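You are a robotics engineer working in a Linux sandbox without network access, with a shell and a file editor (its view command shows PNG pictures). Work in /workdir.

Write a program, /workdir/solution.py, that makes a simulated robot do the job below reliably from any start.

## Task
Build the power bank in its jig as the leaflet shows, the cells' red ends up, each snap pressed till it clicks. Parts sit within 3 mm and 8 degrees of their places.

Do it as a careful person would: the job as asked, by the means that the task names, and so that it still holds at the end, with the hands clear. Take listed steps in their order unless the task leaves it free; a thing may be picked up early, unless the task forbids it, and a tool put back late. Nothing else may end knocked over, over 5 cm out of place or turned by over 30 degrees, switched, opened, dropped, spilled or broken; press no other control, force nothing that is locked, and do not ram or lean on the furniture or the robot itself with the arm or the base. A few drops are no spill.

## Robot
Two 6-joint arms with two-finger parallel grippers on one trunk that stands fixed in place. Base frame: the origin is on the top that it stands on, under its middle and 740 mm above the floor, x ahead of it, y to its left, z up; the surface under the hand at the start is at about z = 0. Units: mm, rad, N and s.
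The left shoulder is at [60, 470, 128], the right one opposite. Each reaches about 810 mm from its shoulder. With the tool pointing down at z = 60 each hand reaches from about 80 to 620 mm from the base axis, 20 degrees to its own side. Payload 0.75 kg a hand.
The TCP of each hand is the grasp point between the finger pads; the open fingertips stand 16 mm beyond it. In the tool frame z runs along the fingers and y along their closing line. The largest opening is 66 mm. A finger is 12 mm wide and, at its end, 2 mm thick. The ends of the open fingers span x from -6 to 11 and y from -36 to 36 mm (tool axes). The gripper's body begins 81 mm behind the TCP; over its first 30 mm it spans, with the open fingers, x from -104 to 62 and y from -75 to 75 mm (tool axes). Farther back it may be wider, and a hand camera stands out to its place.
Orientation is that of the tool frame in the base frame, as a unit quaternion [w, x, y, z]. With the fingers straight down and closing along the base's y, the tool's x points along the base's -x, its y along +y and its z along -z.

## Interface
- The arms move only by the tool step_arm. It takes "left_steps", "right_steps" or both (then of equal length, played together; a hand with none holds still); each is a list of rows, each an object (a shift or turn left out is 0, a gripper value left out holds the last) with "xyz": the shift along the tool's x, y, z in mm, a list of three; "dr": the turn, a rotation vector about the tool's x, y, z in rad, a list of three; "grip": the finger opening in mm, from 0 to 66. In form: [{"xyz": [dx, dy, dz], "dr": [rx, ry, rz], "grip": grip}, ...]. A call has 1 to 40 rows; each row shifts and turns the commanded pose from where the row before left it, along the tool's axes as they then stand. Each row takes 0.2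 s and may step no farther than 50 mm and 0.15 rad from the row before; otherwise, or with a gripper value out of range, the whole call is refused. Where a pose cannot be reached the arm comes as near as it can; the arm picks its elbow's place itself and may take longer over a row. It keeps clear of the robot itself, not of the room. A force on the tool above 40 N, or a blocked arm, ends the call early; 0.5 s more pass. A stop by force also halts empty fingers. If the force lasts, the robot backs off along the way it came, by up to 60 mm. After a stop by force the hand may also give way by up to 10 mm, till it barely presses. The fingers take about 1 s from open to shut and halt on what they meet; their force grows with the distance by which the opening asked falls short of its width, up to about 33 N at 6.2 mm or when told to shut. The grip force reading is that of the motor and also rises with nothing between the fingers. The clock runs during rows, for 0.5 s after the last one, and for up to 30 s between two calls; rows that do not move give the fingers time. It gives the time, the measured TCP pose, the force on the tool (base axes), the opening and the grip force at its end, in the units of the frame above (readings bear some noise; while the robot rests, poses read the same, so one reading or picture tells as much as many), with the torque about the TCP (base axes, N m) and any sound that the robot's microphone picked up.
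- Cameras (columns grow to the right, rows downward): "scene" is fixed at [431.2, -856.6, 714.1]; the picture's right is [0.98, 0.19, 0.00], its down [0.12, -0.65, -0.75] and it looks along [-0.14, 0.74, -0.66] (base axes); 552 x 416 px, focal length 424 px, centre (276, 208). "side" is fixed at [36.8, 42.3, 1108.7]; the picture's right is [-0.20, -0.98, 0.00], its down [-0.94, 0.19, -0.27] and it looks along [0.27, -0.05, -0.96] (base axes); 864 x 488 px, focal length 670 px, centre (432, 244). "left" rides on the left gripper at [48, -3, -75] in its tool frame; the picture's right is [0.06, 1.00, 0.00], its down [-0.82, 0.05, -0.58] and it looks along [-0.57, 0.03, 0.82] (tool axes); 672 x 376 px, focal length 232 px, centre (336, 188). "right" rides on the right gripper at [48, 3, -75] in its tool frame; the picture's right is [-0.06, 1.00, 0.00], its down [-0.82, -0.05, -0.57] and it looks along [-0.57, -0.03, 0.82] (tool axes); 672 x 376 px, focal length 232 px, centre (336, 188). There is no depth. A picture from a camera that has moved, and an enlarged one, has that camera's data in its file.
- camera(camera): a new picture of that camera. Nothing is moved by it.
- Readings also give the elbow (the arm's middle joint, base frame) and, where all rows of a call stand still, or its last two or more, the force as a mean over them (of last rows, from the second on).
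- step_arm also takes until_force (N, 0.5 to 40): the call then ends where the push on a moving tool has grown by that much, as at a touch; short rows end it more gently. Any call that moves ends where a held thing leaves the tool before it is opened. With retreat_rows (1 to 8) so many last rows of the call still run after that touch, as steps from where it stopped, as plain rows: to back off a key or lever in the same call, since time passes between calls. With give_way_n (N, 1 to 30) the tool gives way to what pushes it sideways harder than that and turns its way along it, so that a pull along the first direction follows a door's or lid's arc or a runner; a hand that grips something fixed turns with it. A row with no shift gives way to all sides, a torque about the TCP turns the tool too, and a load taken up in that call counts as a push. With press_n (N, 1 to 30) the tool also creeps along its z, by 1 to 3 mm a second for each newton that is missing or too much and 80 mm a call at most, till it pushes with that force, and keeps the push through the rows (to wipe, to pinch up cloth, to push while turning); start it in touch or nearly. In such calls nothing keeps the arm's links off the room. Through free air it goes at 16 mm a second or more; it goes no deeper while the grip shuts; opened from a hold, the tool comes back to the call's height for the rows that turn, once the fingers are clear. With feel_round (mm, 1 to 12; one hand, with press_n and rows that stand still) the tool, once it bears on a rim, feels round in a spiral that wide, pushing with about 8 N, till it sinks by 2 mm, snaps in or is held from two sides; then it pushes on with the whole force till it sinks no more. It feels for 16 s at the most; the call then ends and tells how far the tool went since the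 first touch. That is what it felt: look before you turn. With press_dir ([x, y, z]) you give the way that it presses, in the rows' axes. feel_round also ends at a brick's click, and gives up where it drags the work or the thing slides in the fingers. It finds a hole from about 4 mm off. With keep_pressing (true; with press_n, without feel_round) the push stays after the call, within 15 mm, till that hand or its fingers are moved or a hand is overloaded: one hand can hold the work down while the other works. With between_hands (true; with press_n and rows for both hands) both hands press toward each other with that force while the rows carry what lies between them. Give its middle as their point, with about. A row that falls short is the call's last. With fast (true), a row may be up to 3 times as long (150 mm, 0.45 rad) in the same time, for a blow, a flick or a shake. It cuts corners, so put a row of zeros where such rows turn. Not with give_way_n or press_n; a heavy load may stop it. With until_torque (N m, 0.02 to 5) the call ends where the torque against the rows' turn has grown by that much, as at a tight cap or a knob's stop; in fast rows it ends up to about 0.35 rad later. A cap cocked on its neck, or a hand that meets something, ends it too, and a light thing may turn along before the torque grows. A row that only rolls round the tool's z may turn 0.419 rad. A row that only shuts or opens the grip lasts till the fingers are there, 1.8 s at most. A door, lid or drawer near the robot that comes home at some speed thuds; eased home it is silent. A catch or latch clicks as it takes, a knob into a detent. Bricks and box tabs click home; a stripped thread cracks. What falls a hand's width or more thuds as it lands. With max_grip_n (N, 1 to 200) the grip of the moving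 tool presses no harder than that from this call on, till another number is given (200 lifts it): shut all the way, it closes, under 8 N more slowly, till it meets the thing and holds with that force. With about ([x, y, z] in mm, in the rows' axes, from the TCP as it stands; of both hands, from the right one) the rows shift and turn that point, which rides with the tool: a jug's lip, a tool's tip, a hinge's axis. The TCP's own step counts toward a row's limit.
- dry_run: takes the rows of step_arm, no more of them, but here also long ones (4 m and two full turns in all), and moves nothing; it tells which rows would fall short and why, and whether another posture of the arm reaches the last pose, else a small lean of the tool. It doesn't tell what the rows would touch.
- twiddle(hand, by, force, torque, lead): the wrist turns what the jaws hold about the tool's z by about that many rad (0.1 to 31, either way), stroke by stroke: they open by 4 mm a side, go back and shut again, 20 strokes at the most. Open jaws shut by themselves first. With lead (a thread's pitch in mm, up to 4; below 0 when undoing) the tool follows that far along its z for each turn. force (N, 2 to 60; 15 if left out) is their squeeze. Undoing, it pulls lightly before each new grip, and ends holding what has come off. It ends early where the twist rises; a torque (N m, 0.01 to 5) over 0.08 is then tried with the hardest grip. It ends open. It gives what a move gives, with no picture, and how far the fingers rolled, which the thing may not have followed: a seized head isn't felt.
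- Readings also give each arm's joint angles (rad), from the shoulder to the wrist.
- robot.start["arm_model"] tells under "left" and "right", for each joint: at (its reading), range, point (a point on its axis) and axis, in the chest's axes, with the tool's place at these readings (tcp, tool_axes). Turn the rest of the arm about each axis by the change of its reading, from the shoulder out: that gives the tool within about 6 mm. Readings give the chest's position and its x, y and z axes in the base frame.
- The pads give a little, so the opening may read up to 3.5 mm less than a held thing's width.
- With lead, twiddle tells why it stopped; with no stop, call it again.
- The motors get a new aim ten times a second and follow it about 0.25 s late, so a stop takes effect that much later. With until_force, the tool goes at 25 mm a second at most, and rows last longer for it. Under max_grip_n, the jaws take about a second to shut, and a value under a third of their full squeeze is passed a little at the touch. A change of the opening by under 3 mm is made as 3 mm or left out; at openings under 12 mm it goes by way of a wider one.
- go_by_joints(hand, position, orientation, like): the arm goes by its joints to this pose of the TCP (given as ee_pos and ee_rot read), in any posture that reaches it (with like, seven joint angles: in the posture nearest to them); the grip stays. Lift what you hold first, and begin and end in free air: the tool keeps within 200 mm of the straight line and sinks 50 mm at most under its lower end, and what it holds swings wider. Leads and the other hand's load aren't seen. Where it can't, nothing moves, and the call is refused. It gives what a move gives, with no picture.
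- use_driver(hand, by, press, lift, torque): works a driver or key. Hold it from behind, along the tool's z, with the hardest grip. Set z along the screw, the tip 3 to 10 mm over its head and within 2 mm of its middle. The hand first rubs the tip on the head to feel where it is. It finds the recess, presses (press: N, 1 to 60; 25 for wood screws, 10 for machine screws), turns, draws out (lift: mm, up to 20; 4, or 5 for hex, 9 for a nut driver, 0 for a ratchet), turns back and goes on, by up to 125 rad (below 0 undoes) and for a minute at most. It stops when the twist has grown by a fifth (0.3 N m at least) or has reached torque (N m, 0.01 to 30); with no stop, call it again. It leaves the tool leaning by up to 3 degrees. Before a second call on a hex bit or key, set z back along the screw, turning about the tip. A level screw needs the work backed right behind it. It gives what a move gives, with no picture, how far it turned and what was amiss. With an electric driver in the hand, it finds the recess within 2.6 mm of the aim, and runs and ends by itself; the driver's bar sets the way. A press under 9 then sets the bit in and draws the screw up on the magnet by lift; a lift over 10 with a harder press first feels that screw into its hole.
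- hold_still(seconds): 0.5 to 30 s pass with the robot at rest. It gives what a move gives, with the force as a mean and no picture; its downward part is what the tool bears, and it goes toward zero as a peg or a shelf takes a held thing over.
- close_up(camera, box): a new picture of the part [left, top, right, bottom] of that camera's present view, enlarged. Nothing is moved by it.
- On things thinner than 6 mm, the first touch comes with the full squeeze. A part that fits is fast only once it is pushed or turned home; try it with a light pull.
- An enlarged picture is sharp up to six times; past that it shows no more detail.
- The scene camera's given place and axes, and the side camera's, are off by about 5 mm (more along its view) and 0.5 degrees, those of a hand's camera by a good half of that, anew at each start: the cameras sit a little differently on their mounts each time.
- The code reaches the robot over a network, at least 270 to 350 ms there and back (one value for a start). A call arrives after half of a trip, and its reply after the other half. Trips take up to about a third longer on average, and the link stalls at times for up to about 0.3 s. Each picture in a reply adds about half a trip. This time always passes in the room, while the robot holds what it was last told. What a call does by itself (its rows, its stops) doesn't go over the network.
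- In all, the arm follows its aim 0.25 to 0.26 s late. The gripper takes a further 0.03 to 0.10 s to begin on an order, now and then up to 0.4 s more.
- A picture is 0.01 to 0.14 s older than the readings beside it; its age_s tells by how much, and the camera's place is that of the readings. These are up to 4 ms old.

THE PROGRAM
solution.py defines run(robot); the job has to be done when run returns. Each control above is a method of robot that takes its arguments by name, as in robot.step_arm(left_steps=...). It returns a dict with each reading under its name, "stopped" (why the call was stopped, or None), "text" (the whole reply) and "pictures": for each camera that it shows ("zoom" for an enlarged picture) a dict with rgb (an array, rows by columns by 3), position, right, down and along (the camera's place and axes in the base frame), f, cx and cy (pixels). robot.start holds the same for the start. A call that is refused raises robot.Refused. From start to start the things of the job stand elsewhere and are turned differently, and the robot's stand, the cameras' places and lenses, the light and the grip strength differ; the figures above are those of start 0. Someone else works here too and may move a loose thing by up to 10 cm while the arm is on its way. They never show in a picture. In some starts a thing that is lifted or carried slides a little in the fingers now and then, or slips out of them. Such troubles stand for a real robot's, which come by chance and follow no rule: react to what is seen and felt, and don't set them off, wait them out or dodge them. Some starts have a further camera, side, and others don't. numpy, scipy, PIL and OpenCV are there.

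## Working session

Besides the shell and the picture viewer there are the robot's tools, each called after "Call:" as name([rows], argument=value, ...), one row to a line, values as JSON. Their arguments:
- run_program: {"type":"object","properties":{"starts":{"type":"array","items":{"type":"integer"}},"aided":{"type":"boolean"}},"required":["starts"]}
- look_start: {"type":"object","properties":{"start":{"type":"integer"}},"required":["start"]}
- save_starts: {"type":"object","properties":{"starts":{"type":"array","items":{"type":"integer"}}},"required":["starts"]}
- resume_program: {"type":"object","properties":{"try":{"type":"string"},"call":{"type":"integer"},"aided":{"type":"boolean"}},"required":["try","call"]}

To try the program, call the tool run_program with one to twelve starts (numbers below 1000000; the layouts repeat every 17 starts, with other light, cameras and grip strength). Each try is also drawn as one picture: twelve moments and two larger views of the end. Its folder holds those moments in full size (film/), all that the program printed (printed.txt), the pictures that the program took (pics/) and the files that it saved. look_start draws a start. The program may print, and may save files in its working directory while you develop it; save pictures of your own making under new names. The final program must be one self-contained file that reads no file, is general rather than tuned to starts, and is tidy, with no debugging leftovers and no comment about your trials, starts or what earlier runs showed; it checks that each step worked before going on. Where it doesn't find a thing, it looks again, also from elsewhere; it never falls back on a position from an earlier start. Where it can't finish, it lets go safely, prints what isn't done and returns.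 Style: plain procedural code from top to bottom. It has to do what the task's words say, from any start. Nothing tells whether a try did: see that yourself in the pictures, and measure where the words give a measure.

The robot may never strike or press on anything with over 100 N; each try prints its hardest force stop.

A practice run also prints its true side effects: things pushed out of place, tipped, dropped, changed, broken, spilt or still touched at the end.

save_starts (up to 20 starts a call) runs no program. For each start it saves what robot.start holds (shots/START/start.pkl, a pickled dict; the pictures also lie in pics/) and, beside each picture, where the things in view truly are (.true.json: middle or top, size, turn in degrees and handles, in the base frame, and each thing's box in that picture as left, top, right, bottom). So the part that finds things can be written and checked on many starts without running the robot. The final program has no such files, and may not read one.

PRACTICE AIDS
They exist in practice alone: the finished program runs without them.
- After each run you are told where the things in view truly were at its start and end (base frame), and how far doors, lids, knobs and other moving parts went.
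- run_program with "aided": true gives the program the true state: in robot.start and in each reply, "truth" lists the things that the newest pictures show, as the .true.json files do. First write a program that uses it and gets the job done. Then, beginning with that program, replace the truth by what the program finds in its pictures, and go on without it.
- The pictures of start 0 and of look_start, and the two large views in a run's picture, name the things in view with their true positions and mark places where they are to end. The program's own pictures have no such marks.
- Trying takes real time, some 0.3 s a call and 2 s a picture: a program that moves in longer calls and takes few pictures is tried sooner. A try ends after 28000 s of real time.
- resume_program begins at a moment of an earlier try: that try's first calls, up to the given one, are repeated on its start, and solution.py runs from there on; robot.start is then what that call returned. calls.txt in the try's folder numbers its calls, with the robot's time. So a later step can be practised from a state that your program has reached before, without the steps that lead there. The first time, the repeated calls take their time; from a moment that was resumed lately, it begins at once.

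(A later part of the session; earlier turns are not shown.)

```bash
cd /workdir && cat src/80_job.py src/65_plan.py
```

```text
# ---------------------------------------------------------------- the job

def step_of(model, base, place, gates, rise, spot, drops=(0,), snaps=False):
    """A part, the part that it goes onto, its place on the jig, and the spot on it where a fingertip may press.

    Heights over that place: gates, where it meets the rest; rise, where it is clear; drops, where it may be let go.
    """
    return Record(model=model, base=base, seat=flat(*place), gates=gates, rise=rise, spot=spot, drops=drops, snaps=snaps)


STEPS = [step_of(LOWER, JIG, (0, 0, 10), (11,), 40, (0, 0, 26)),
         *[step_of(CELL, LOWER, (x, y, 10), (26,), 80, (0, 0, 65), (0, 4, 8, 11, 14, 17, 20)) for x, y in SOCKETS],
         step_of(UPPER, CELL, (0, 0, 63), (12,), 40, (0, 0, 15)),
         step_of(PLATE, UPPER, (0, 0, 78), (7,), 35, (0, 0, 3), (0, 1, 2, 3, 4)),
         step_of(CIRCUIT, PLATE, (0, 0, 81.2), (2,), 30, (5, 1, 2.2), snaps=True),
         step_of(EMITTER, CIRCUIT, (19, -12, 83.5), (2,), 30, (0, 0, 11), (0, 1), snaps=True),
         step_of(DISPLAY, CIRCUIT, (13, 7, 83.5), (2,), 30, (0, 0, 11), (0, 1), snaps=True),
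         step_of(SLEEVE, JIG, (0, 0, 16), (68, 5.5), 100, (0, 27.6, 84), snaps=True),
         step_of(CAP, SLEEVE, (0, 0, 94.5), (5.5,), 35, (0, 0, 13.5), (0, 1, 2, 3), snaps=True),
         step_of(KNOB, CAP, (36, 0, 108), (2,), 30, (0, 0, 7), (0, 1), snaps=True)]
MOST_TRIES = 16


def make_scene(robot):
    arms = [make_arm(robot, name) for name in ("left", "right")]
    jig = thing(JIG, np.eye(4))
    fixtures = [jig, thing(MAST, np.eye(4))] + [thing(ARM_BASE, frame(arm.points[1] * [1, 1, 0])) for arm in arms]
    return Record(arms=arms, jig=jig, fixtures=fixtures, loose=[], built=[], steps=list(STEPS), sights=[], table=None,
                  busy=None, shunned=[], phantoms=[])


def holder_of(scene):
    return next((arm for arm in scene.arms if arm.held is not None), None)


def next_move(scene, step, items, leeway):
    """The stances for the next move of a step's part: where to take it (None if it is held) and where to put it."""
    model, holder, things = step.model, holder_of(scene), obstacles(scene)
    options = [(arm, GRASPS[model]) for arm in scene.arms]
    on_work = [item for item in items if lies_on_work(scene, item)]
    fixed = [item for item in things if item not in on_work]
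    target = make_site(equivalents(model, scene.jig.pose @ step.seat), fixed, step.rise, step.drops, (2.5,),
                       (-1.0 if holder else 0.3) - leeway / 2, exact=True)
    if holder:
        holder.hold.pose = inverse(holder.in_hand)
        options, sources = [(holder, [holder.hold])] + options, [make_site([holder.held.pose], [])]
    else:
        sources = [make_site(equivalents(model, item.pose), things, gaps=(9, 4.5, 2.5), least=1.2 - leeway, item=item)
                   for item in on_work or items]
    cost, *move = best_route(options, sources, [], target, scene.shunned)
    if cost > 2 * MOVE_COST + 8:
        cost, *move = best_route(options, sources, stopovers(scene, model, things), target, scene.shunned)
    if cost == math.inf:
        raise Setback("no way to move the " + model.name)
    note("plan", model.name, move[1].arm.name, cost, "seat" if move[1].site is target else move[1].pose[:3, 3], [round(math.acos(-(m.pose @ m.hold.pose)[2, 2]) / DEG) for m in move if m], move[1].drop, round(time.process_time()))
    return move


def lies_on_work(scene, item):
    return (abs(apply(inverse(scene.jig.pose), middle_of(item))[:2]) < (60, 40)).all()


def advance(scene, steps, stuck, leeway):
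    """Makes one move toward the end of one of the steps, which are all for the same kind of part."""
    model = steps[0].model
    if holder_of(scene) is None:
        items = [item for item in scene.loose if item.shape is model]
        if not items:
            raise Setback("the %s is not to be found" % model.name)
        scene.busy = items[0]
        for step, item in itertools.product([] if stuck else steps, items):
            beside, above, angle = offset_from(item, scene.jig.pose @ step.seat)
            if beside < 6 and abs(above) < 7 and angle < 10:
                scene.busy = item
                return secure(scene, look_over(scene, middle_of(item), 170, (0,))[0].arm, step, item, scene.jig.pose)
        plan = next_move(scene, steps[0], items, leeway)[0]
        scene.busy = plan.site.item
        scene.shunned.append(plan.hold)
        take(scene, plan)
    if holder_of(scene) is not None:
        plan = next_move(scene, steps[0], [], leeway)[1]
        if plan.site.exact:
            put_in(scene, plan, steps[0])
        else:
            set_down(scene, plan)
            scene.shunned.pop()


def clear_hands(scene):
    """Takes the empty hands up into free air and opens them."""
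    for arm in scene.arms:
        if arm.held is None and abs(arm.joints - arm.rest).max() > 0.2:
            if headroom(arm, arm.joints, obstacles(scene)) < 10:
                let_go(arm)
            follow(arm, ascent(arm, arm.joints, obstacles(scene)))
            set_grip(arm, 66)


def recover(scene, steps, setback, in_hand):
    """After a setback: looks anew for a part that is not held. A held one is tried again, then taken afresh, then put back."""
    step, item, holder = steps[0], scene.busy, holder_of(scene)
    if holder and in_hand < 4:
        holder.hold.weak |= in_hand > 1
        return follow(holder, ascent(holder, holder.joints, obstacles(scene)))
    if holder:
        put_back(scene, holder)
    guesses = [scene.jig.pose @ other.seat for other in steps]
    place = scene.jig.pose[:3, 3]
    if item in scene.loose:
        scene.loose.remove(item)
        place, guesses = middle_of(item), [item.pose] + guesses
        scene.phantoms += [item] * isinstance(setback, Unseen)
    else:
        scene.phantoms.clear()
    clear_hands(scene)
    top = max(corners_of(other)[:, 2].max() for other in scene.built + [scene.jig])
    search(scene, step.model, place, sorted({round(step.seat[2, 3] + step.gates[0]), round(top)}), guesses)


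def do_step(scene):
    """Works on the next step until it is done, or one that comes in any order with it."""
    steps = [step for step in scene.steps if step.model is scene.steps[0].model]
    count, setback, failures, in_hand = len(scene.steps), None, 0, 0
    scene.shunned.clear()
    for arm in scene.arms:
        arm.snaps = 0
    for _ in range(MOST_TRIES):
        try:
            if setback:
                stuck, earlier, setback = isinstance(setback, Stuck), setback, None
                recover(scene, steps, earlier, in_hand)
            else:
                stuck = False
            advance(scene, steps, stuck, min(failures / 2, 2))
        except Setback as error:
            note("SETBACK", error)
            setback, failures, in_hand = error, failures + 1, in_hand + 1 if holder_of(scene) else 0
        if len(scene.steps) < count:
            return
    raise setback or Setback("the %s does not get to its seat" % steps[0].model.name)


def finish(scene):
    """Leaves nothing in the hands, and takes them clear of the work."""
    for arm in scene.arms:
        try:
            if arm.held is not None:
                put_back(scene, arm)
        except Setback as setback:
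            print("While putting a part back:", setback)
    for arm in scene.arms * 2:
        try:
            clear_hands(scene)
            if abs(arm.joints - arm.rest).max() > 0.2:
                travel(scene, arm, arm.rest)
        except Setback as setback:
            print("While drawing back:", setback)


def run(robot):
    scene = make_scene(robot)
    try:
        survey(scene)
        while scene.steps:
            do_step(scene)
        print("The power bank is built.")
    except Setback as setback:
        print("Stopped, because %s. Not put in: %s." % (setback, ", ".join(step.model.name for step in scene.steps)))
    finish(scene)

# ---------------------------------------------------------------- grasps, and the ways in which parts rest

STANDOFF = 70  # how far back along the fingers the hand looks at a part before it takes it
HALF_TIP = 4.85
TILTS = np.arange(-5, 6) * 11.25 * DEG
HALF_TURN = turn(Z * math.pi)


def pinches(middle, size, depth, margin, offsets=(0,), axes=np.eye(3), faces=range(4), flips=(np.eye(3),), cost=0.0):
    """Grasps across the y of a box, from its top (face 0) and round it.

    The fingertips go so deep into the box, but stay a margin away from the faces that it may rest on.
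    """
    holds = []
    for face in faces:
        across, tall = size[::-2] if face % 2 else size[::2]
        for x, tilt, flip in itertools.product([x for x in offsets if abs(x) < max(across / 2 - 10, 1)], TILTS, flips):
            rotation, side = turn(Y * tilt) @ DOWN @ flip, -np.sign(tilt)
            tip = np.array([x - 5 * math.sin(tilt), 0, max(tall / 2 - depth, margin - tall / 2) + HALF_TIP * abs(math.sin(tilt))])
            if abs(tilt) > 30 * DEG:
                tip[0] -= side * max(side * tip[0] + HALF_TIP * math.cos(tilt) + margin - across / 2, 0)
            pose = frame(middle, axes @ turn(Y * face * math.pi / 2)) @ frame(tip - rotation @ TIP, rotation)
            holds.append(Record(pose=pose, width=size[1], cost=cost + abs(x) / 15, weak=False))
    return holds


def wall_pinch(side, top, tilt, flip):
    """A pinch on a narrow wall of the sleeve, at one of its open ends."""
    rotation = (np.eye(3) if top else turn(X * math.pi)) @ turn(X * tilt * DEG) @ turn(Z * math.pi / 2) @ DOWN @ flip
    tip = np.array([49.1 * side, 0, 84 if top else 0]) + 16 * rotation[:, 2] + Y * 6 * np.sign(rotation[1, 2])
    return Record(pose=frame(tip - rotation @ TIP, rotation), width=1.8, cost=3.0, weak=True)


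BOTH = (np.eye(3), HALF_TURN)
ACROSS_X, ACROSS_Z = turn(Z * math.pi / 2), turn(X * math.pi / 2)
GRASPS = {
    LOWER: pinches(Z * 13, (90, 47, 26), 13, 2, (0, -22, 22)) + pinches(Z * 13, (90, 26, 47), 20, 2, (0,), ACROSS_Z, flips=BOTH, cost=3),
    CELL: pinches(Z * 32.5, (18.1, 18.1, 65), 13, 2, (0, -18, 18)) + pinches(Z * 32.5, (18.1, 18.1, 65), 11.5, 6.6, (0, -18, 18), cost=2),
    UPPER: pinches(Z * 7.5, (90, 47, 15), 12.5, 2, (0, -22, 22)) + pinches(Z * 7.5, (90, 15, 47), 20, 2, (0,), ACROSS_Z, (0, 2), BOTH, 3),
    PLATE: pinches(Z * 1.5, (88, 44, 3), 9, -2, faces=(0, 2)) + pinches(Z * 1.5, (88, 44, 3), 9, 0.2, faces=(0, 2), cost=3),
    CIRCUIT: pinches((-19, 0, 8.5), (13.8, 25, 12.6), 12, 2.3, faces=(0,), flips=BOTH),
    EMITTER: pinches(Z * 5.5, (12, 12, 11), 9, 2.8),
    DISPLAY: pinches(Z * 5.5, (24, 16, 11), 12, 2.8, flips=BOTH) + pinches(Z * 5.5, (16, 24, 11), 12, 2.8, (0,), ACROSS_X, flips=BOTH),
    SLEEVE: pinches(Z * 42, (100, 57, 84), 22, 2, (0, -20, 20))
            + [wall_pinch(side, top, tilt, flip) for side in SIDES for top in (True, False)
               for flip, tilts in zip(BOTH, ((34, 45, 56), (34, 44))) for tilt in tilts],
    CAP: pinches(Z * 6.75, (100, 57, 13.5), 8.5, 2, (0, -22, 22), flips=BOTH),
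    KNOB: pinches(Z * 3.5, (13, 13, 7), 9, 2.3),
}
FINGERTIP_HOLDS = pinches(Z * 0, (40, 0, 0), 0, 0, faces=(0,))[2:-2]

UPRIGHT, UPSIDE_DOWN = [np.eye(3)], [turn(X * math.pi)]
ON_SIDE, ON_END = ([turn(axis * side * math.pi / 2) for side in (-1, 1)] for axis in (X, Y))
STEADY_RESTS = {LOWER: UPRIGHT + UPSIDE_DOWN + ON_SIDE[:1] + ON_END[:1], UPPER: UPRIGHT + ON_END[:1], PLATE: UPRIGHT,
                CIRCUIT: UPRIGHT, CAP: UPRIGHT, **{model: UPRIGHT + UPSIDE_DOWN + ON_SIDE[:1] for model in (CELL, EMITTER, KNOB)},
                DISPLAY: UPRIGHT + UPSIDE_DOWN + ON_SIDE + ON_END, SLEEVE: UPRIGHT + UPSIDE_DOWN + ON_SIDE[:1] + ON_END[:1]}
FALLEN_RESTS = {**STEADY_RESTS, **{model: UPRIGHT + UPSIDE_DOWN for model in (PLATE, CIRCUIT, CAP)},
                **{model: UPRIGHT + ON_SIDE[:1] + ON_END[:1] for model in (LOWER, SLEEVE)},
                UPPER: UPRIGHT + UPSIDE_DOWN + ON_SIDE[:1] + ON_END[:1], KNOB: UPRIGHT + ON_SIDE[:1],
                CELL: ON_SIDE[:1] + UPRIGHT + UPSIDE_DOWN}


# ---------------------------------------------------------------- choosing arms, grasps and stops on the way

MOVE_COST = 12


def equivalents(model, pose):
    """The poses in which a part looks as it does in this one."""
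    count = min(model.repeats, 24)
    if model.repeats == ROUND and abs(pose[2, 2]) < 0.99:
        pose = pose @ flat(0, 0, 0, math.atan2(pose[2, 1], pose[2, 0]))
    return [pose @ flat(0, 0, 0, 2 * math.pi * k / count) for k in range(count)]


def backed(tool, distance):
    return tool @ frame(-Z * distance)


def make_site(poses, things, rise=25, drops=(0,), gaps=(9, 4.5), least=1.2, item=None, exact=False):
    """A place where a part lies or is to lie; a hand may let go of it from any of the drops, opening by any of the gaps."""
    near = [other for other in things if other is not item and norm(middle_of(other) - poses[0][:3, 3]) < 420 + other.shape.radius]
    return Record(item=item, poses=np.array(poses), things=near, rise=rise, drops=drops, gaps=gaps, least=least, exact=exact)


def strains(arm, holds, site):
    """A quick measure of how awkward each hold is in each pose (rows) of a site; infinite where it is out of the question."""
    tools = site.poses[:, None] @ np.array([hold.pose for hold in holds])
    along, tips = tools[..., :3, 2], tools[..., 2, 3] + tools[..., 2, :3] @ TIP
    tips -= HALF_TIP * abs(tools[..., 2, 0]) + abs(tools[..., 2, 1]) * [hold.width / 2 for hold in holds]
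    wrist = tools[..., :3, 3] - 200 * along - arm.points[1]
    stretch = norm([wrist, wrist + Z * site.rise, wrist - along * STANDOFF], axis=-1).max(0)
    outward, lean = unit(wrist * [1, 1, 0]), np.arccos(np.clip(-along[..., 2], -1, 1))
    cost = ((np.maximum(stretch - 520, 0) / 35) ** 2 + (2 * np.cross(outward, along)[..., 2]) ** 2 + (lean / (31 * DEG)) ** 2
            + 0.5 * (1 + (tools[..., :3, 0] * outward).sum(-1)) + [4 * MOVE_COST * site.exact * hold.weak for hold in holds])
    hopeless = (stretch > 594) | (lean > 60 * DEG) | (norm(wrist[..., :2], axis=-1) < 110) | (tips + site.drops[-1] < -0.5)
    return np.where(hopeless, np.inf, cost)


def crowding(room, drop, site):
    return 9 / (max(room, 0) + 1) - 6 * min(room, 0) + 2 * drop / (site.drops[-1] + 1)


def stance(arm, hold, pose, site):
    """How an arm holds a part in a pose at a site, with a cost; None if it can't come and go there."""
    lowest, rooms = hand_points(pose @ hold.pose, hold.width + 2 * site.gaps[-1]), []
    while len(rooms) < len(site.drops) and max(rooms, default=0) < 2.5:
        rooms.append(clearance(lowest + Z * site.drops[len(rooms)], site.things, 2.5))
    room, drop = min(zip(rooms, site.drops), key=lambda choice: crowding(*choice, site))
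    tool = raised(pose @ hold.pose, drop)
    joints = joints_for(arm, tool) if room > site.least and lowest[:, 2].min() + drop > -0.5 else None
    if joints is None:
        return None
    away = [joints_for(arm, goal, joints) for goal in (backed(tool, STANDOFF), raised(tool, site.rise - drop))]
    if any(stop is None for stop in away) or min(link_clearance(arm, stop, site.things) for stop in away + [joints]) < 5:
        return None
    best = None
    for gap in site.gaps:
        opening = min(hold.width + 2 * gap, 66)
        points = [hand_points(backed(tool, distance), opening) for distance in (0, 12, 28, 48, STANDOFF)]
        body = points[0][-len(BODY_POINTS):]
        room = min(clearance(body, site.things, 16) - 4, body[:, 2].min() - 6, clearance(np.vstack(points), site.things, 12),
                   clearance(hand_points(raised(tool, site.rise / 2), hold.width), site.things, 12))
        cost = crowding(room, drop, site) + 4 / max(gap, 2) + 8 * max(abs(joints[5]) - 2.6, 0) + 8 * max(joints[4] - 1.9, 0)
        if room > site.least and (best is None or cost < best.cost):
            best = Record(arm=arm, hold=hold, site=site, pose=pose, joints=joints, opening=opening, drop=drop, cost=cost)
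    return best


def best_stance(arm, hold, site):
    """The cheapest stance over all poses that are alike at a site; None if there is none."""
    best, awkward = None, strains(arm, [hold], site)[:, 0]
    for k in np.argsort(awkward):
        if awkward[k] + 1 >= (best.cost if best else 80):
            break
        found = stance(arm, hold, site.poses[k], site)
        if found:
            found.cost += awkward[k]
            best = found if best is None or found.cost < best.cost else best
    return best


def free_spots(scene, model, things):
    """Bare places on the table to set a part down: one that suits each arm, and one that suits both."""
    spots = np.array([(x, y, 5.0) for x in range(40, 561, 20) for y in range(-460, 461, 20)])
    room = np.array([cv2.pointPolygonTest(np.float32(scene.table), spot[:2].tolist(), True) - 20 for spot in spots])
    for item in things:
        outline = cv2.convexHull(np.float32(corners_of(item)[:, :2] if item.shape is not MAST else MAST.solids[0].points[:, :2]))
        room = np.minimum(room, [-cv2.pointPolygonTest(outline, spot[:2].tolist(), True) for spot in spots])
    ease = np.minimum(room - model.radius, 60) / 12 - 100 * (room < model.radius + 10)
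    reaches = [norm((spots - arm.points[1])[:, :2], axis=1) for arm in scene.arms]
    scores = [ease - abs(reach - 380) / 40 for reach in reaches + [np.maximum(*reaches)]]
    return [spots[k] * [1, 1, 0] for k in sorted({score.argmax() for score in scores}) if ease[k] > 0]


def stopovers(scene, model, things):
    """Sites on the table at which a part can change hands or grasps."""
    sites = []
    for spot, rotation in itertools.product(free_spots(scene, model, things), STEADY_RESTS[model]):
        repeats = model.repeats if abs(rotation[2, 2]) > 0.9 else 1
        for yaw in np.arange(0, 360 / repeats, 30) * DEG:
            poses = equivalents(model, flat(*spot, yaw) @ resting(model, rotation))
            sites.append(make_site(poses, things, rise=30, gaps=(9,), least=4))
    return sites


def best_route(options, sources, stops, target, shunned):
    """The first move on the cheapest way from any source to the target, as (cost, stance to take, stance to put).

    options are pairs of an arm and its holds. A source without an item is the hand itself, holding by the first hold.
    Costs are guessed at first, and worked out only for the stances on what seems to be the cheapest way.
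    """
    sites, pairs = sources + stops + [target], [(arm, hold) for arm, holds in options for hold in holds]
    costs = np.array([np.concatenate([strains(arm, holds, site).min(0) for arm, holds in options]) + 2.5 for site in sites])
    extra = np.array([MOVE_COST + hold.cost + 4 * shunned.count(hold) for arm, hold in pairs])
    stances = {}
    if sources[0].item is None:
        costs[0], costs[0, 0], stances[0, 0] = np.inf, 0, None
    for _ in range(2500):
        to_go, levels = np.r_[np.full(len(sites) - 1, np.inf), 0], []
        for _ in range(4 if stops else 1):
            landing = (costs + to_go[:, None])[len(sources):]
            through = costs + landing.min(0) + extra
            levels.append((through.argmin(1), landing.argmin(0) + len(sources)))
            to_go = np.r_[through.min(1)[:-1], 0]
        here, route = to_go[:len(sources)].argmin(), []
        total = to_go[here]
        if total == np.inf:
            break
        for pair_at, site_after in levels[::-1]:
            if here < len(sites) - 1:
                route += [(here, pair_at[here]), (site_after[pair_at[here]], pair_at[here])]
                here = route[-1][0]
        unknown = next((key for key in route if key not in stances), None)
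        if unknown is None:
            return total, stances[route[0]], stances[route[1]]
        stances[unknown] = best_stance(*pairs[unknown[1]], sites[unknown[0]])
        costs[unknown] = stances[unknown].cost if stances[unknown] else np.inf
    return math.inf, None, None
```

```bash
cd /workdir && cat src/20_shapes.py src/60_space.py dev/dev.py dev/m1.py dev/sb.sh
```

```text
# ---------------------------------------------------------------- the things of the job
# Each origin lies in the middle of the underside; x runs to the right of the leaflet's view from above.

TABLE, STEEL, WHITE, BLACK = (120, 155, 125), (175, 175, 172), (205, 202, 190), (28, 28, 28)
GREEN, RED, YELLOW, ORANGE = (45, 130, 62), (185, 52, 45), (200, 182, 78), (190, 100, 48)
PORT, TEAL, PAD, NAVY = (45, 60, 165), (85, 115, 125), (55, 100, 140), (20, 65, 125)
BOARD, GREY, SOOT, CARD = (36, 92, 52), (66, 66, 70), (42, 42, 42), (160, 122, 70)
SOCKETS = [(21.5 * (i - 1.5), 21.5 * (j - 0.5)) for j in range(2) for i in range(4)]
CORNERS = [(sx, sy) for sx in (-1, 1) for sy in (-1, 1)]
SIDES = (-1, 1)
ROUND = 1000
QUARTERS = (0, 90, 180, 270)


def surround(length, width, section, colour):
    """Four walls round the footprint of the spacers."""
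    return [wall(0, 0, heading, length if heading % 180 else width, np.add(section, (23.5 if heading % 180 else 45, 0)), colour)
            for heading in QUARTERS]


JIG = part("jig", 2, STEEL, block(0, 0, 150, 103.8, 0, 6, STEEL, 6),
           *[disc(65 * sx, 42 * sy, 8.6, 6, 8, STEEL) for sx, sy in CORNERS],
           *surround(88, 48, [(6.9, 6), (6.9, 14.5), (16, 14.5), (16, 6)], STEEL),
           *surround(88, 48, [(5.4, 6), (5.4, 12), (6.9, 14.45), (6.9, 6)], SOOT),
           block(0, 0, 100, 57, 6, 10, (50, 50, 50), 4), *surround(94, 51, [(2, 10), (2, 16), (5, 16), (5, 10)], SOOT),
           *surround(93, 50, [(0.5, 10), (0.5, 19.2), (1.6, 21), (1.9, 21), (2.9, 19.2), (2.9, 10)], BLACK),
           *[disc(x, y, 12, 10, 10.1, STEEL) for x, y in SOCKETS])
LOWER = part("lower spacer", 2, SOOT, block(0, 0, 90, 47, 0, 26, GREY),
             *[disc(x, y, 20.9, 26, 26.05, BLACK) for x, y in SOCKETS])
CELL = part("cell", ROUND, GREEN, disc(0, 0, 18.1, 0, 64.65, GREEN, 1), disc(0, 0, 18.2, 57.4, 61.2, (170, 60, 35)),
            disc(0, 0, 14.7, 64.65, 64.75, WHITE), disc(0, 0, 8, 64.75, 64.9, (150, 150, 148)),
            disc(0, 0, 15.5, -0.1, 0.3, (130, 130, 125)))
UPPER = part("upper spacer", 2, ORANGE, block(0, 0, 90, 47, 0, 15, ORANGE),
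             *[disc(x, y, 6.2, 15, 15.05, STEEL) for x, y in SOCKETS], *[disc(39 * s, 0, 5, 15, 22, ORANGE, 1) for s in SIDES])
PLATE = part("contact plate", 2, YELLOW, block(0, 0, 88, 44, 0, 3, YELLOW),
             *[block(0, 10.75 * s, 68, 6, 3, 3.05, (150, 148, 145)) for s in SIDES],
             *[disc(39 * s, 0, 6.6, 3, 3.05, (90, 85, 75)) for s in SIDES],
             *[rib(0, 17 * s, heading, 30, 6, 3, BLACK) for s in SIDES for heading in (0, 180)],
             *[rib(27 * s, 0, heading, 20, 6, 3, BLACK) for s in SIDES for heading in (90, 270)])
CIRCUIT = part("charging circuit", 1, BOARD, block(0, 0, 60, 40, 0, 2.2, BOARD),
               *[block(-19, 9 * s, 13.8, 7, 2.2, 14.7, (50, 85, 60)) for s in SIDES],
               *[block(-19, 9 * s, 13.8, 7, 14.7, 14.75, STEEL) for s in SIDES],
               *[block(-19, 9 * s, 12, 5.3, 14.75, 14.8, PORT) for s in SIDES],
               block(-2.4, -12.5, 8.5, 8.5, 2.2, 6.3, (72, 72, 72)),
               *[rib(13, 7, heading, 12, 16, 2.2, BLACK) for heading in (0, 180)],
               *[rib(13 + 9 * s, 7, heading, 8, 6, 2.2, BLACK) for s in SIDES for heading in (90, 270)],
               *[rib(19, -12, heading, 6, 12, 2.2, BLACK) for heading in QUARTERS])
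DISPLAY = part("charge display", 1, (50, 58, 60), block(0, 0, 24, 16, 0, 11, WHITE, 1),
               block(0, 0, 22, 14, 11, 11.05, BLACK), block(7.2, -2, 3, 4, 11.05, 11.1, TEAL),
               *[block(x, 0, 5.2, 8.6, 11.05, 11.1, (62, 80, 86), 2) for x in (-5.5, 1)])
EMITTER = part("torch emitter", ROUND, (210, 198, 85), disc(0, 0, 12, 0, 11, STEEL), disc(0, 0, 10, 11, 11.05, (210, 198, 85)))
SLEEVE = part("sleeve", 2, NAVY,
              *[prism([(a * x, s * y) for a in SIDES for x, y in ((48.2, 26.7), (49.4, 27.9), (48, 28.5))], 0, 84, NAVY) for s in SIDES],
              *[prism([(s * x, a * y) for a in SIDES for x, y in ((48.2, 26.7), (49.4, 27.9), (50, 26.5))], 0, 84, NAVY) for s in SIDES])
CAP = part("top cap", 1, SOOT, block(0, 0, 94.6, 51.6, 0, 5.5, BLACK), block(0, 0, 100, 57, 5.5, 13.5, SOOT, 2),
           *[block(-19, 9 * s, 15.2, 8.2, 13.6, 13.7, STEEL) for s in SIDES],
           *[block(-19, 9 * s, 12.4, 5.8, 13.7, 13.8, PORT) for s in SIDES],
           block(13, 7, 24, 16, 13.6, 13.7, TEAL, 2), disc(19, -12, 11, 13.6, 13.7, (210, 198, 85)),
           *[rib(36, 0, heading, 6.5, 13, 13.5, SOOT) for heading in QUARTERS])
KNOB = part("red knob", ROUND, RED, disc(0, 0, 13, 0, 7, RED))
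for vivid in (CELL, UPPER, SLEEVE, KNOB):
    vivid.stress = 3 * np.eye(3) - 2.6 / 3  # at their edges a step in hue counts for more than one in brightness

TRAY = part("tray", 1, STEEL, block(0, 0, 222, 132, 0, 3, STEEL, 6), block(60, 36.3, 76, 35, 3, 12, PAD),
            block(72.5, -37.7, 50, 30, 3, 12, PAD), block(-59.6, 36, 66, 28, 3, 12, PAD), block(-90.3, -38, 17, 11, 3, 12, PAD),
            block(-40.3, -38, 8.4, 8.4, 3, 12, PAD), block(4.8, -38, 9, 9, 3, 12, PAD))
TRAY.samples = np.vstack([piece.samples for piece in TRAY.solids[:3]])
RACK = part("rack", 2, WHITE, block(0, 0, 186, 85, 0, 19, WHITE),
            *[disc(46.7 * (i - 1.5), 23.35 * s, 19.2, 19, 19.05, (110, 108, 100)) for i in range(4) for s in SIDES])
LEAFLET = part("leaflet", 1, WHITE, solid([(211 * s, y, z) for s in SIDES for y, z in ((0, 0), (150, 259), (153, 0))], WHITE))
CARTON = part("carton", 2, CARD, block(0, 0, 220, 160, 0, 130, CARD))
ARM_BASE = part("arm base", 1, SOOT, disc(0, 0, 236, 0, 6, SOOT), disc(0, 0, 160, 6, 90, SOOT), disc(0, 0, 170, 90, 170, SOOT))
MAST = part("mast", 1, GREY, disc(0, 0, 104, 0, 45, GREY), block(0, 0, 70, 70, 45, 105, GREY),
            *[solid([(36 - 0.364 * z + 26 * sx, 26 * sy, z) for z in (low, low + 70) for sx, sy in CORNERS], GREY, 20)
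              for low in range(100, 600, 70)])

# One finger, in the tool's axes with the jaws shut; the other is its mirror image.
WEDGE = [(9.5, 0, 16), (9.6, 1.5, 16), (-0.2, 0, 16), (-0.2, 1.5, 16),
         (24.5, 7.6, -57.6), (24, 36.2, -57.6), (-28.1, 8.1, -57.6), (-24, 36.2, -57.6)]
KNUCKLE = [(16 + 10.5 * math.cos(a), y, -49 + 10.5 * math.sin(a)) for a in np.arange(12) * math.pi / 6 for y in (7, 29)]
SLIDE = [(x, y, z) for x in (-25, 22) for y in (7.5, 33) for z in (-57.6, -80)]
FINGERS = {side: shape(*[solid(np.array(points) * [1, side, 1], (30, 35, 30)) for points in (WEDGE, KNUCKLE, SLIDE)])
           for side in SIDES}
TIP, GRIP_POINT = np.array([4.6, 0, 16]), np.array([4.6, 0, 10])


def fingers(tool, opening):
    return [thing(FINGERS[side], tool @ frame(Y * side * opening / 2)) for side in SIDES]

# ---------------------------------------------------------------- keeping clear of things

def surface(points, spacing):
    """Points spread over the surface of the convex hull of the given ones."""
    points, found = np.asarray(points, float), []
    for a, b, c in points[ConvexHull(points).simplices]:
        count = math.ceil(2 * max(norm(b - a), norm(c - a), norm(c - b)) / spacing)
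        found += [a + (b - a) * i / count + (c - a) * j / count for i in range(count + 1) for j in range(count + 1 - i)]
    found = np.array(found)
    return np.vstack([points, found[np.unique(np.floor(found / spacing), axis=0, return_index=True)[1]]])


def box_surface(low, high, spacing):
    return surface([(x, y, z) for x in (low[0], high[0]) for y in (low[1], high[1]) for z in (low[2], high[2])], spacing)


FINGER_POINTS = np.vstack([surface(WEDGE, 3)[surface(WEDGE, 3)[:, 2] > -4], surface(WEDGE, 9), surface(KNUCKLE, 12), surface(SLIDE, 14)])
BODY_POINTS = np.vstack([box_surface((-32, -75, -104), (32, 75, -81), 16), box_surface((30, -24, -110), (70, 24, -62), 16),
                         box_surface((-112, -27, -170), (-45, 27, -92), 16), box_surface((-45, -45, -215), (45, 45, -104), 26)])
LINK_RADIUS = 48
TALLEST_LOOSE = 66


def clearance(points, things, most=30.0):
    """The least distance from the points to the things, if it is under the given one."""
    low, high = points.min(0), points.max(0)
    for item in things:
        corners = corners_of(item)
        if (corners.min(0) - high).max() > most or (low - corners.max(0)).max() > most:
            continue
        local = apply(inverse(item.pose), points)
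        local = local[np.maximum(item.shape.low - local, local - item.shape.high).max(1) < most]
        for piece in item.shape.solids if len(local) else []:
            if np.ptp(piece.points[:, 2]) > 0.2:
                most = min(most, (local @ piece.planes[:, :3].T + piece.planes[:, 3]).max(1).min())
    return most


def hand_points(tool, opening):
    finger = FINGER_POINTS + Y * opening / 2
    return apply(tool, np.vstack([finger, finger * [1, -1, 1], BODY_POINTS]))


def link_clearance(arm, joints, things):
    points = chain(arm, joints + arm.offsets)[2]
    forearm = np.linspace(points[2], points[4], 12)
    tall = [item for item in things if corners_of(item)[:, 2].max() > 100 and item.shape is not ARM_BASE]
    return min(clearance(forearm, tall, LINK_RADIUS + 30), forearm[:, 2].min() - TALLEST_LOOSE / 2) - LINK_RADIUS


def carried_points(arm, joints):
    """Points on the hand and on what it holds."""
    tool = tool_at(arm, joints)
    points = hand_points(tool, arm.opening)
    return points if arm.held is None else np.vstack([points, apply(tool @ arm.in_hand, outline_points(arm.held.shape))])


def outline_points(model):
    return model.samples[::max(1, len(model.samples) // 150), :3]


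def obstacles(scene, but=None):
    held = [arm.held for arm in scene.arms]
    return [item for item in scene.fixtures + scene.built + scene.loose if item is not but and item not in held]


def headroom(arm, joints, things):
    """How far the arm and its load are from the things, and from any loose thing that may have been moved."""
    points = carried_points(arm, joints)
    return min(clearance(points, things), points[:, 2].min() - TALLEST_LOOSE, link_clearance(arm, joints, things))


def ascent(arm, joints, things):
    """A way up into free air, straight as far as the arm's range lets it be."""
    path = [joints]
    while len(path) < 11 and headroom(arm, path[-1], things) < 24:
        higher = joints_for(arm, raised(tool_at(arm, path[-1]), 18), path[-1])
        path.append(path[-1] - np.eye(6)[1] * 0.035 if higher is None or higher[2] < 0.45 else higher)
    return path


def travel(scene, arm, goal):
    """Takes the arm to the given joint readings through free air."""
    for other in scene.arms:
        if other is not arm and abs(other.joints - other.rest).max() > 0.2 and goal is not arm.rest:
            travel(scene, other, other.rest)
    things = obstacles(scene)
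    up, down = ascent(arm, arm.joints, things), ascent(arm, goal, things)[::-1]
    ends = np.array([up[-1], down[0]])
    drawn_in = np.c_[ends[:, 0], np.tile([-0.2, 1.5, 0, 1.5], (2, 1)), ends[:, 5]]
    enough = min(18, headroom(arm, ends[0], things) - 2, headroom(arm, ends[1], things) - 2)
    routes = []
    for stops in ([], [ends.mean(0) - np.eye(6)[1] * 0.12], list(ends - np.eye(6)[1] * 0.15), list(drawn_in)):
        stops = [ends[0]] + stops + [ends[1]]
        path = [joints for a, b in zip(stops, stops[1:]) for joints in joint_path(arm, a, b)]
        routes.append((min(headroom(arm, joints, things) for joints in path), path))
        if routes[-1][0] >= enough:
            break
    room, path = max(routes, key=lambda route: route[0])
    if room < min(enough, 3):
        raise Setback("no clear way for the %s arm" % arm.name)
    follow(arm, up[1:] + path + down[1:])
# ---- dev harness
import sys,pickle,time,os,traceback,io; sys.path.insert(0,'/workdir/dev')
import base
np.set_printoptions(precision=1,suppress=True,linewidth=200)
DEV=Record(robot=None,out=open('notes.txt','w'),k=0,first=0)
def _fmt(a):
    if isinstance(a,(float,np.floating)): return '%.2f'%a
    if isinstance(a,np.ndarray) and a.shape==(6,): a=np.r_[a[:3],a[3:]/DEG]
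    return str(a)
def note(*a,view=None,items=()):
    tag=''
    if view is not None:
        DEV.k+=1; tag=' #%d'%DEV.k; os.makedirs('v',exist_ok=True)
        v=Record(**{**vars(view),'rgb':view.rgb.astype(np.float32),'slopes':{}}); im=(255*(v.rgb/255)**.75).astype(np.uint8)
        for it in items:
            e=expected_edges(v,it,[o for o in items if o is not it],most=500)
            if e is None: continue
            sp=max(2.5,.6/pixel_size(v,it)); off,cl=match_edges(v,e,it.pose,sp)
            for u,o,c in zip(project(v,apply(it.pose,e.points)),off,cl):
                cv2.circle(im,(int((u[0]-.5)*8),int((u[1]-.5)*8)),8,(0,255,255) if c>.2 and abs(o)<.6*sp else (255,0,255),-1,8,3)
        cv2.imwrite('v/%d.jpg'%DEV.k,im[...,::-1])
        pickle.dump(dict(jpg=cv2.imencode('.png',view.rgb)[1],pose=view.pose,f=view.f,centre=view.centre,tool=view.tool,opening=view.opening,items=[(getattr(i.shape,'name',None),i.pose) for i in items]),open('v/%d.pkl'%DEV.k,'wb'))
    print('%d'%(len(DEV.robot.log)-1+DEV.first),*[_fmt(x) for x in a],end=tag+'\n',file=DEV.out,flush=True)
_SHARED={n:v for n,v in list(globals().items()) if isinstance(v,Record) and hasattr(v,'solids')}
class _P(pickle.Pickler):
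    def persistent_id(s,o):
        if o is DEV.robot: return ('robot',)
        if isinstance(o,Record):
            for n,v in _SHARED.items():
                if v is o: return ('shape',n)
    def reducer_override(s,o):
        return (_rec,(),vars(o)) if type(o) is Record else NotImplemented
def _rec(): return Record()
import types; _m=types.ModuleType('devrec'); _m._rec=_rec; _rec.__module__='devrec'; sys.modules['devrec']=_m
class _U(pickle.Unpickler):
    def persistent_load(s,p): return DEV.robot if p[0]=='robot' else _SHARED[p[1]]
def checkpoint(scene,k):
    key='%.1f_%.1f_%.1f'%(*scene.arms[0].reply['left_ee_pos'][:1],*scene.arms[0].reply['right_ee_pos'][:2])
    last=[r for n,kw,r in DEV.robot.log if 'left_ee_pos' in r][-1]; n=len(DEV.robot.log)-1+DEV.first
    os.makedirs('/workdir/ck',exist_ok=True)
    _P(open('/workdir/ck/%s.pkl'%_key(last),'wb')).dump((scene,k,n)); note('=== checkpoint step',k,'call',n,'t',last['t'],'cpu',round(time.process_time()))
def _key(r): return '_'.join('%.2f'%x for x in r['left_joint angles'][:2]+r['right_joint angles'][:2]+[r['chest axes'][0][1]*0])+'_%d'%r['t']
def restore(robot):
    f='/workdir/ck/%s.pkl'%_key(robot.start)
    if robot.start['t']>1:
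        if not os.path.exists(f):
            import glob; c=glob.glob(f.rsplit('_',1)[0]+'_*.pkl'); f=min(c,key=lambda g:abs(int(g.rsplit('_',1)[1][:-4])-robot.start['t']))
        scene,k,DEV.first=_U(open(f,'rb')).load()
        for o,d in [(scene,dict(shunned=[],busy=None,phantoms=[]))]+[(a,dict(hold=None,width=0.,span=66.,snaps=0,bite=0.)) for a in scene.arms]:
            for n,v in d.items(): vars(o).setdefault(n,v)
        return scene,k
def run(robot):
    DEV.robot=robot=base.Log(robot); t0=time.time()
    try: main(robot)
    except Exception: traceback.print_exc(file=DEV.out); print(traceback.format_exc()[-300:])
    finally: robot.save(); DEV.out.flush(); print('wall',round(time.time()-t0),'cpu',round(time.process_time()))
def main(robot):
    got=restore(robot)
    if got: scene,first=got; scene.steps=[STEPS[k] for k in scene.todo] if hasattr(scene,'todo') else STEPS[first:]
    else:
        scene=make_scene(robot); survey(scene)
    try:
        while scene.steps:
            play(scene.arms[0],[{}]); scene.todo=[STEPS.index(s) for s in scene.steps]; steps=scene.steps; scene.steps=None; checkpoint(scene,17-len(steps)); scene.steps=steps
            do_step(scene)
        print('ALL DONE'); note('ALL DONE')
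    except Setback as e: print('FAILED',e); note('FAILED',e)
    finish(scene)
for d in /workdir/runs/$1_*; do echo "== ${d##*/} $(grep -c . $d/notes.txt)"; grep "SETBACK\|lies other\|gone\|Error" $d/notes.txt | sed 's/SETBACK //; s/the //g' | cut -c1-70 | awk '{k=$0; sub(/^[0-9]+ /,"",k); if(k!=p) printf "%s; ",$0; p=k}'; echo; done
```

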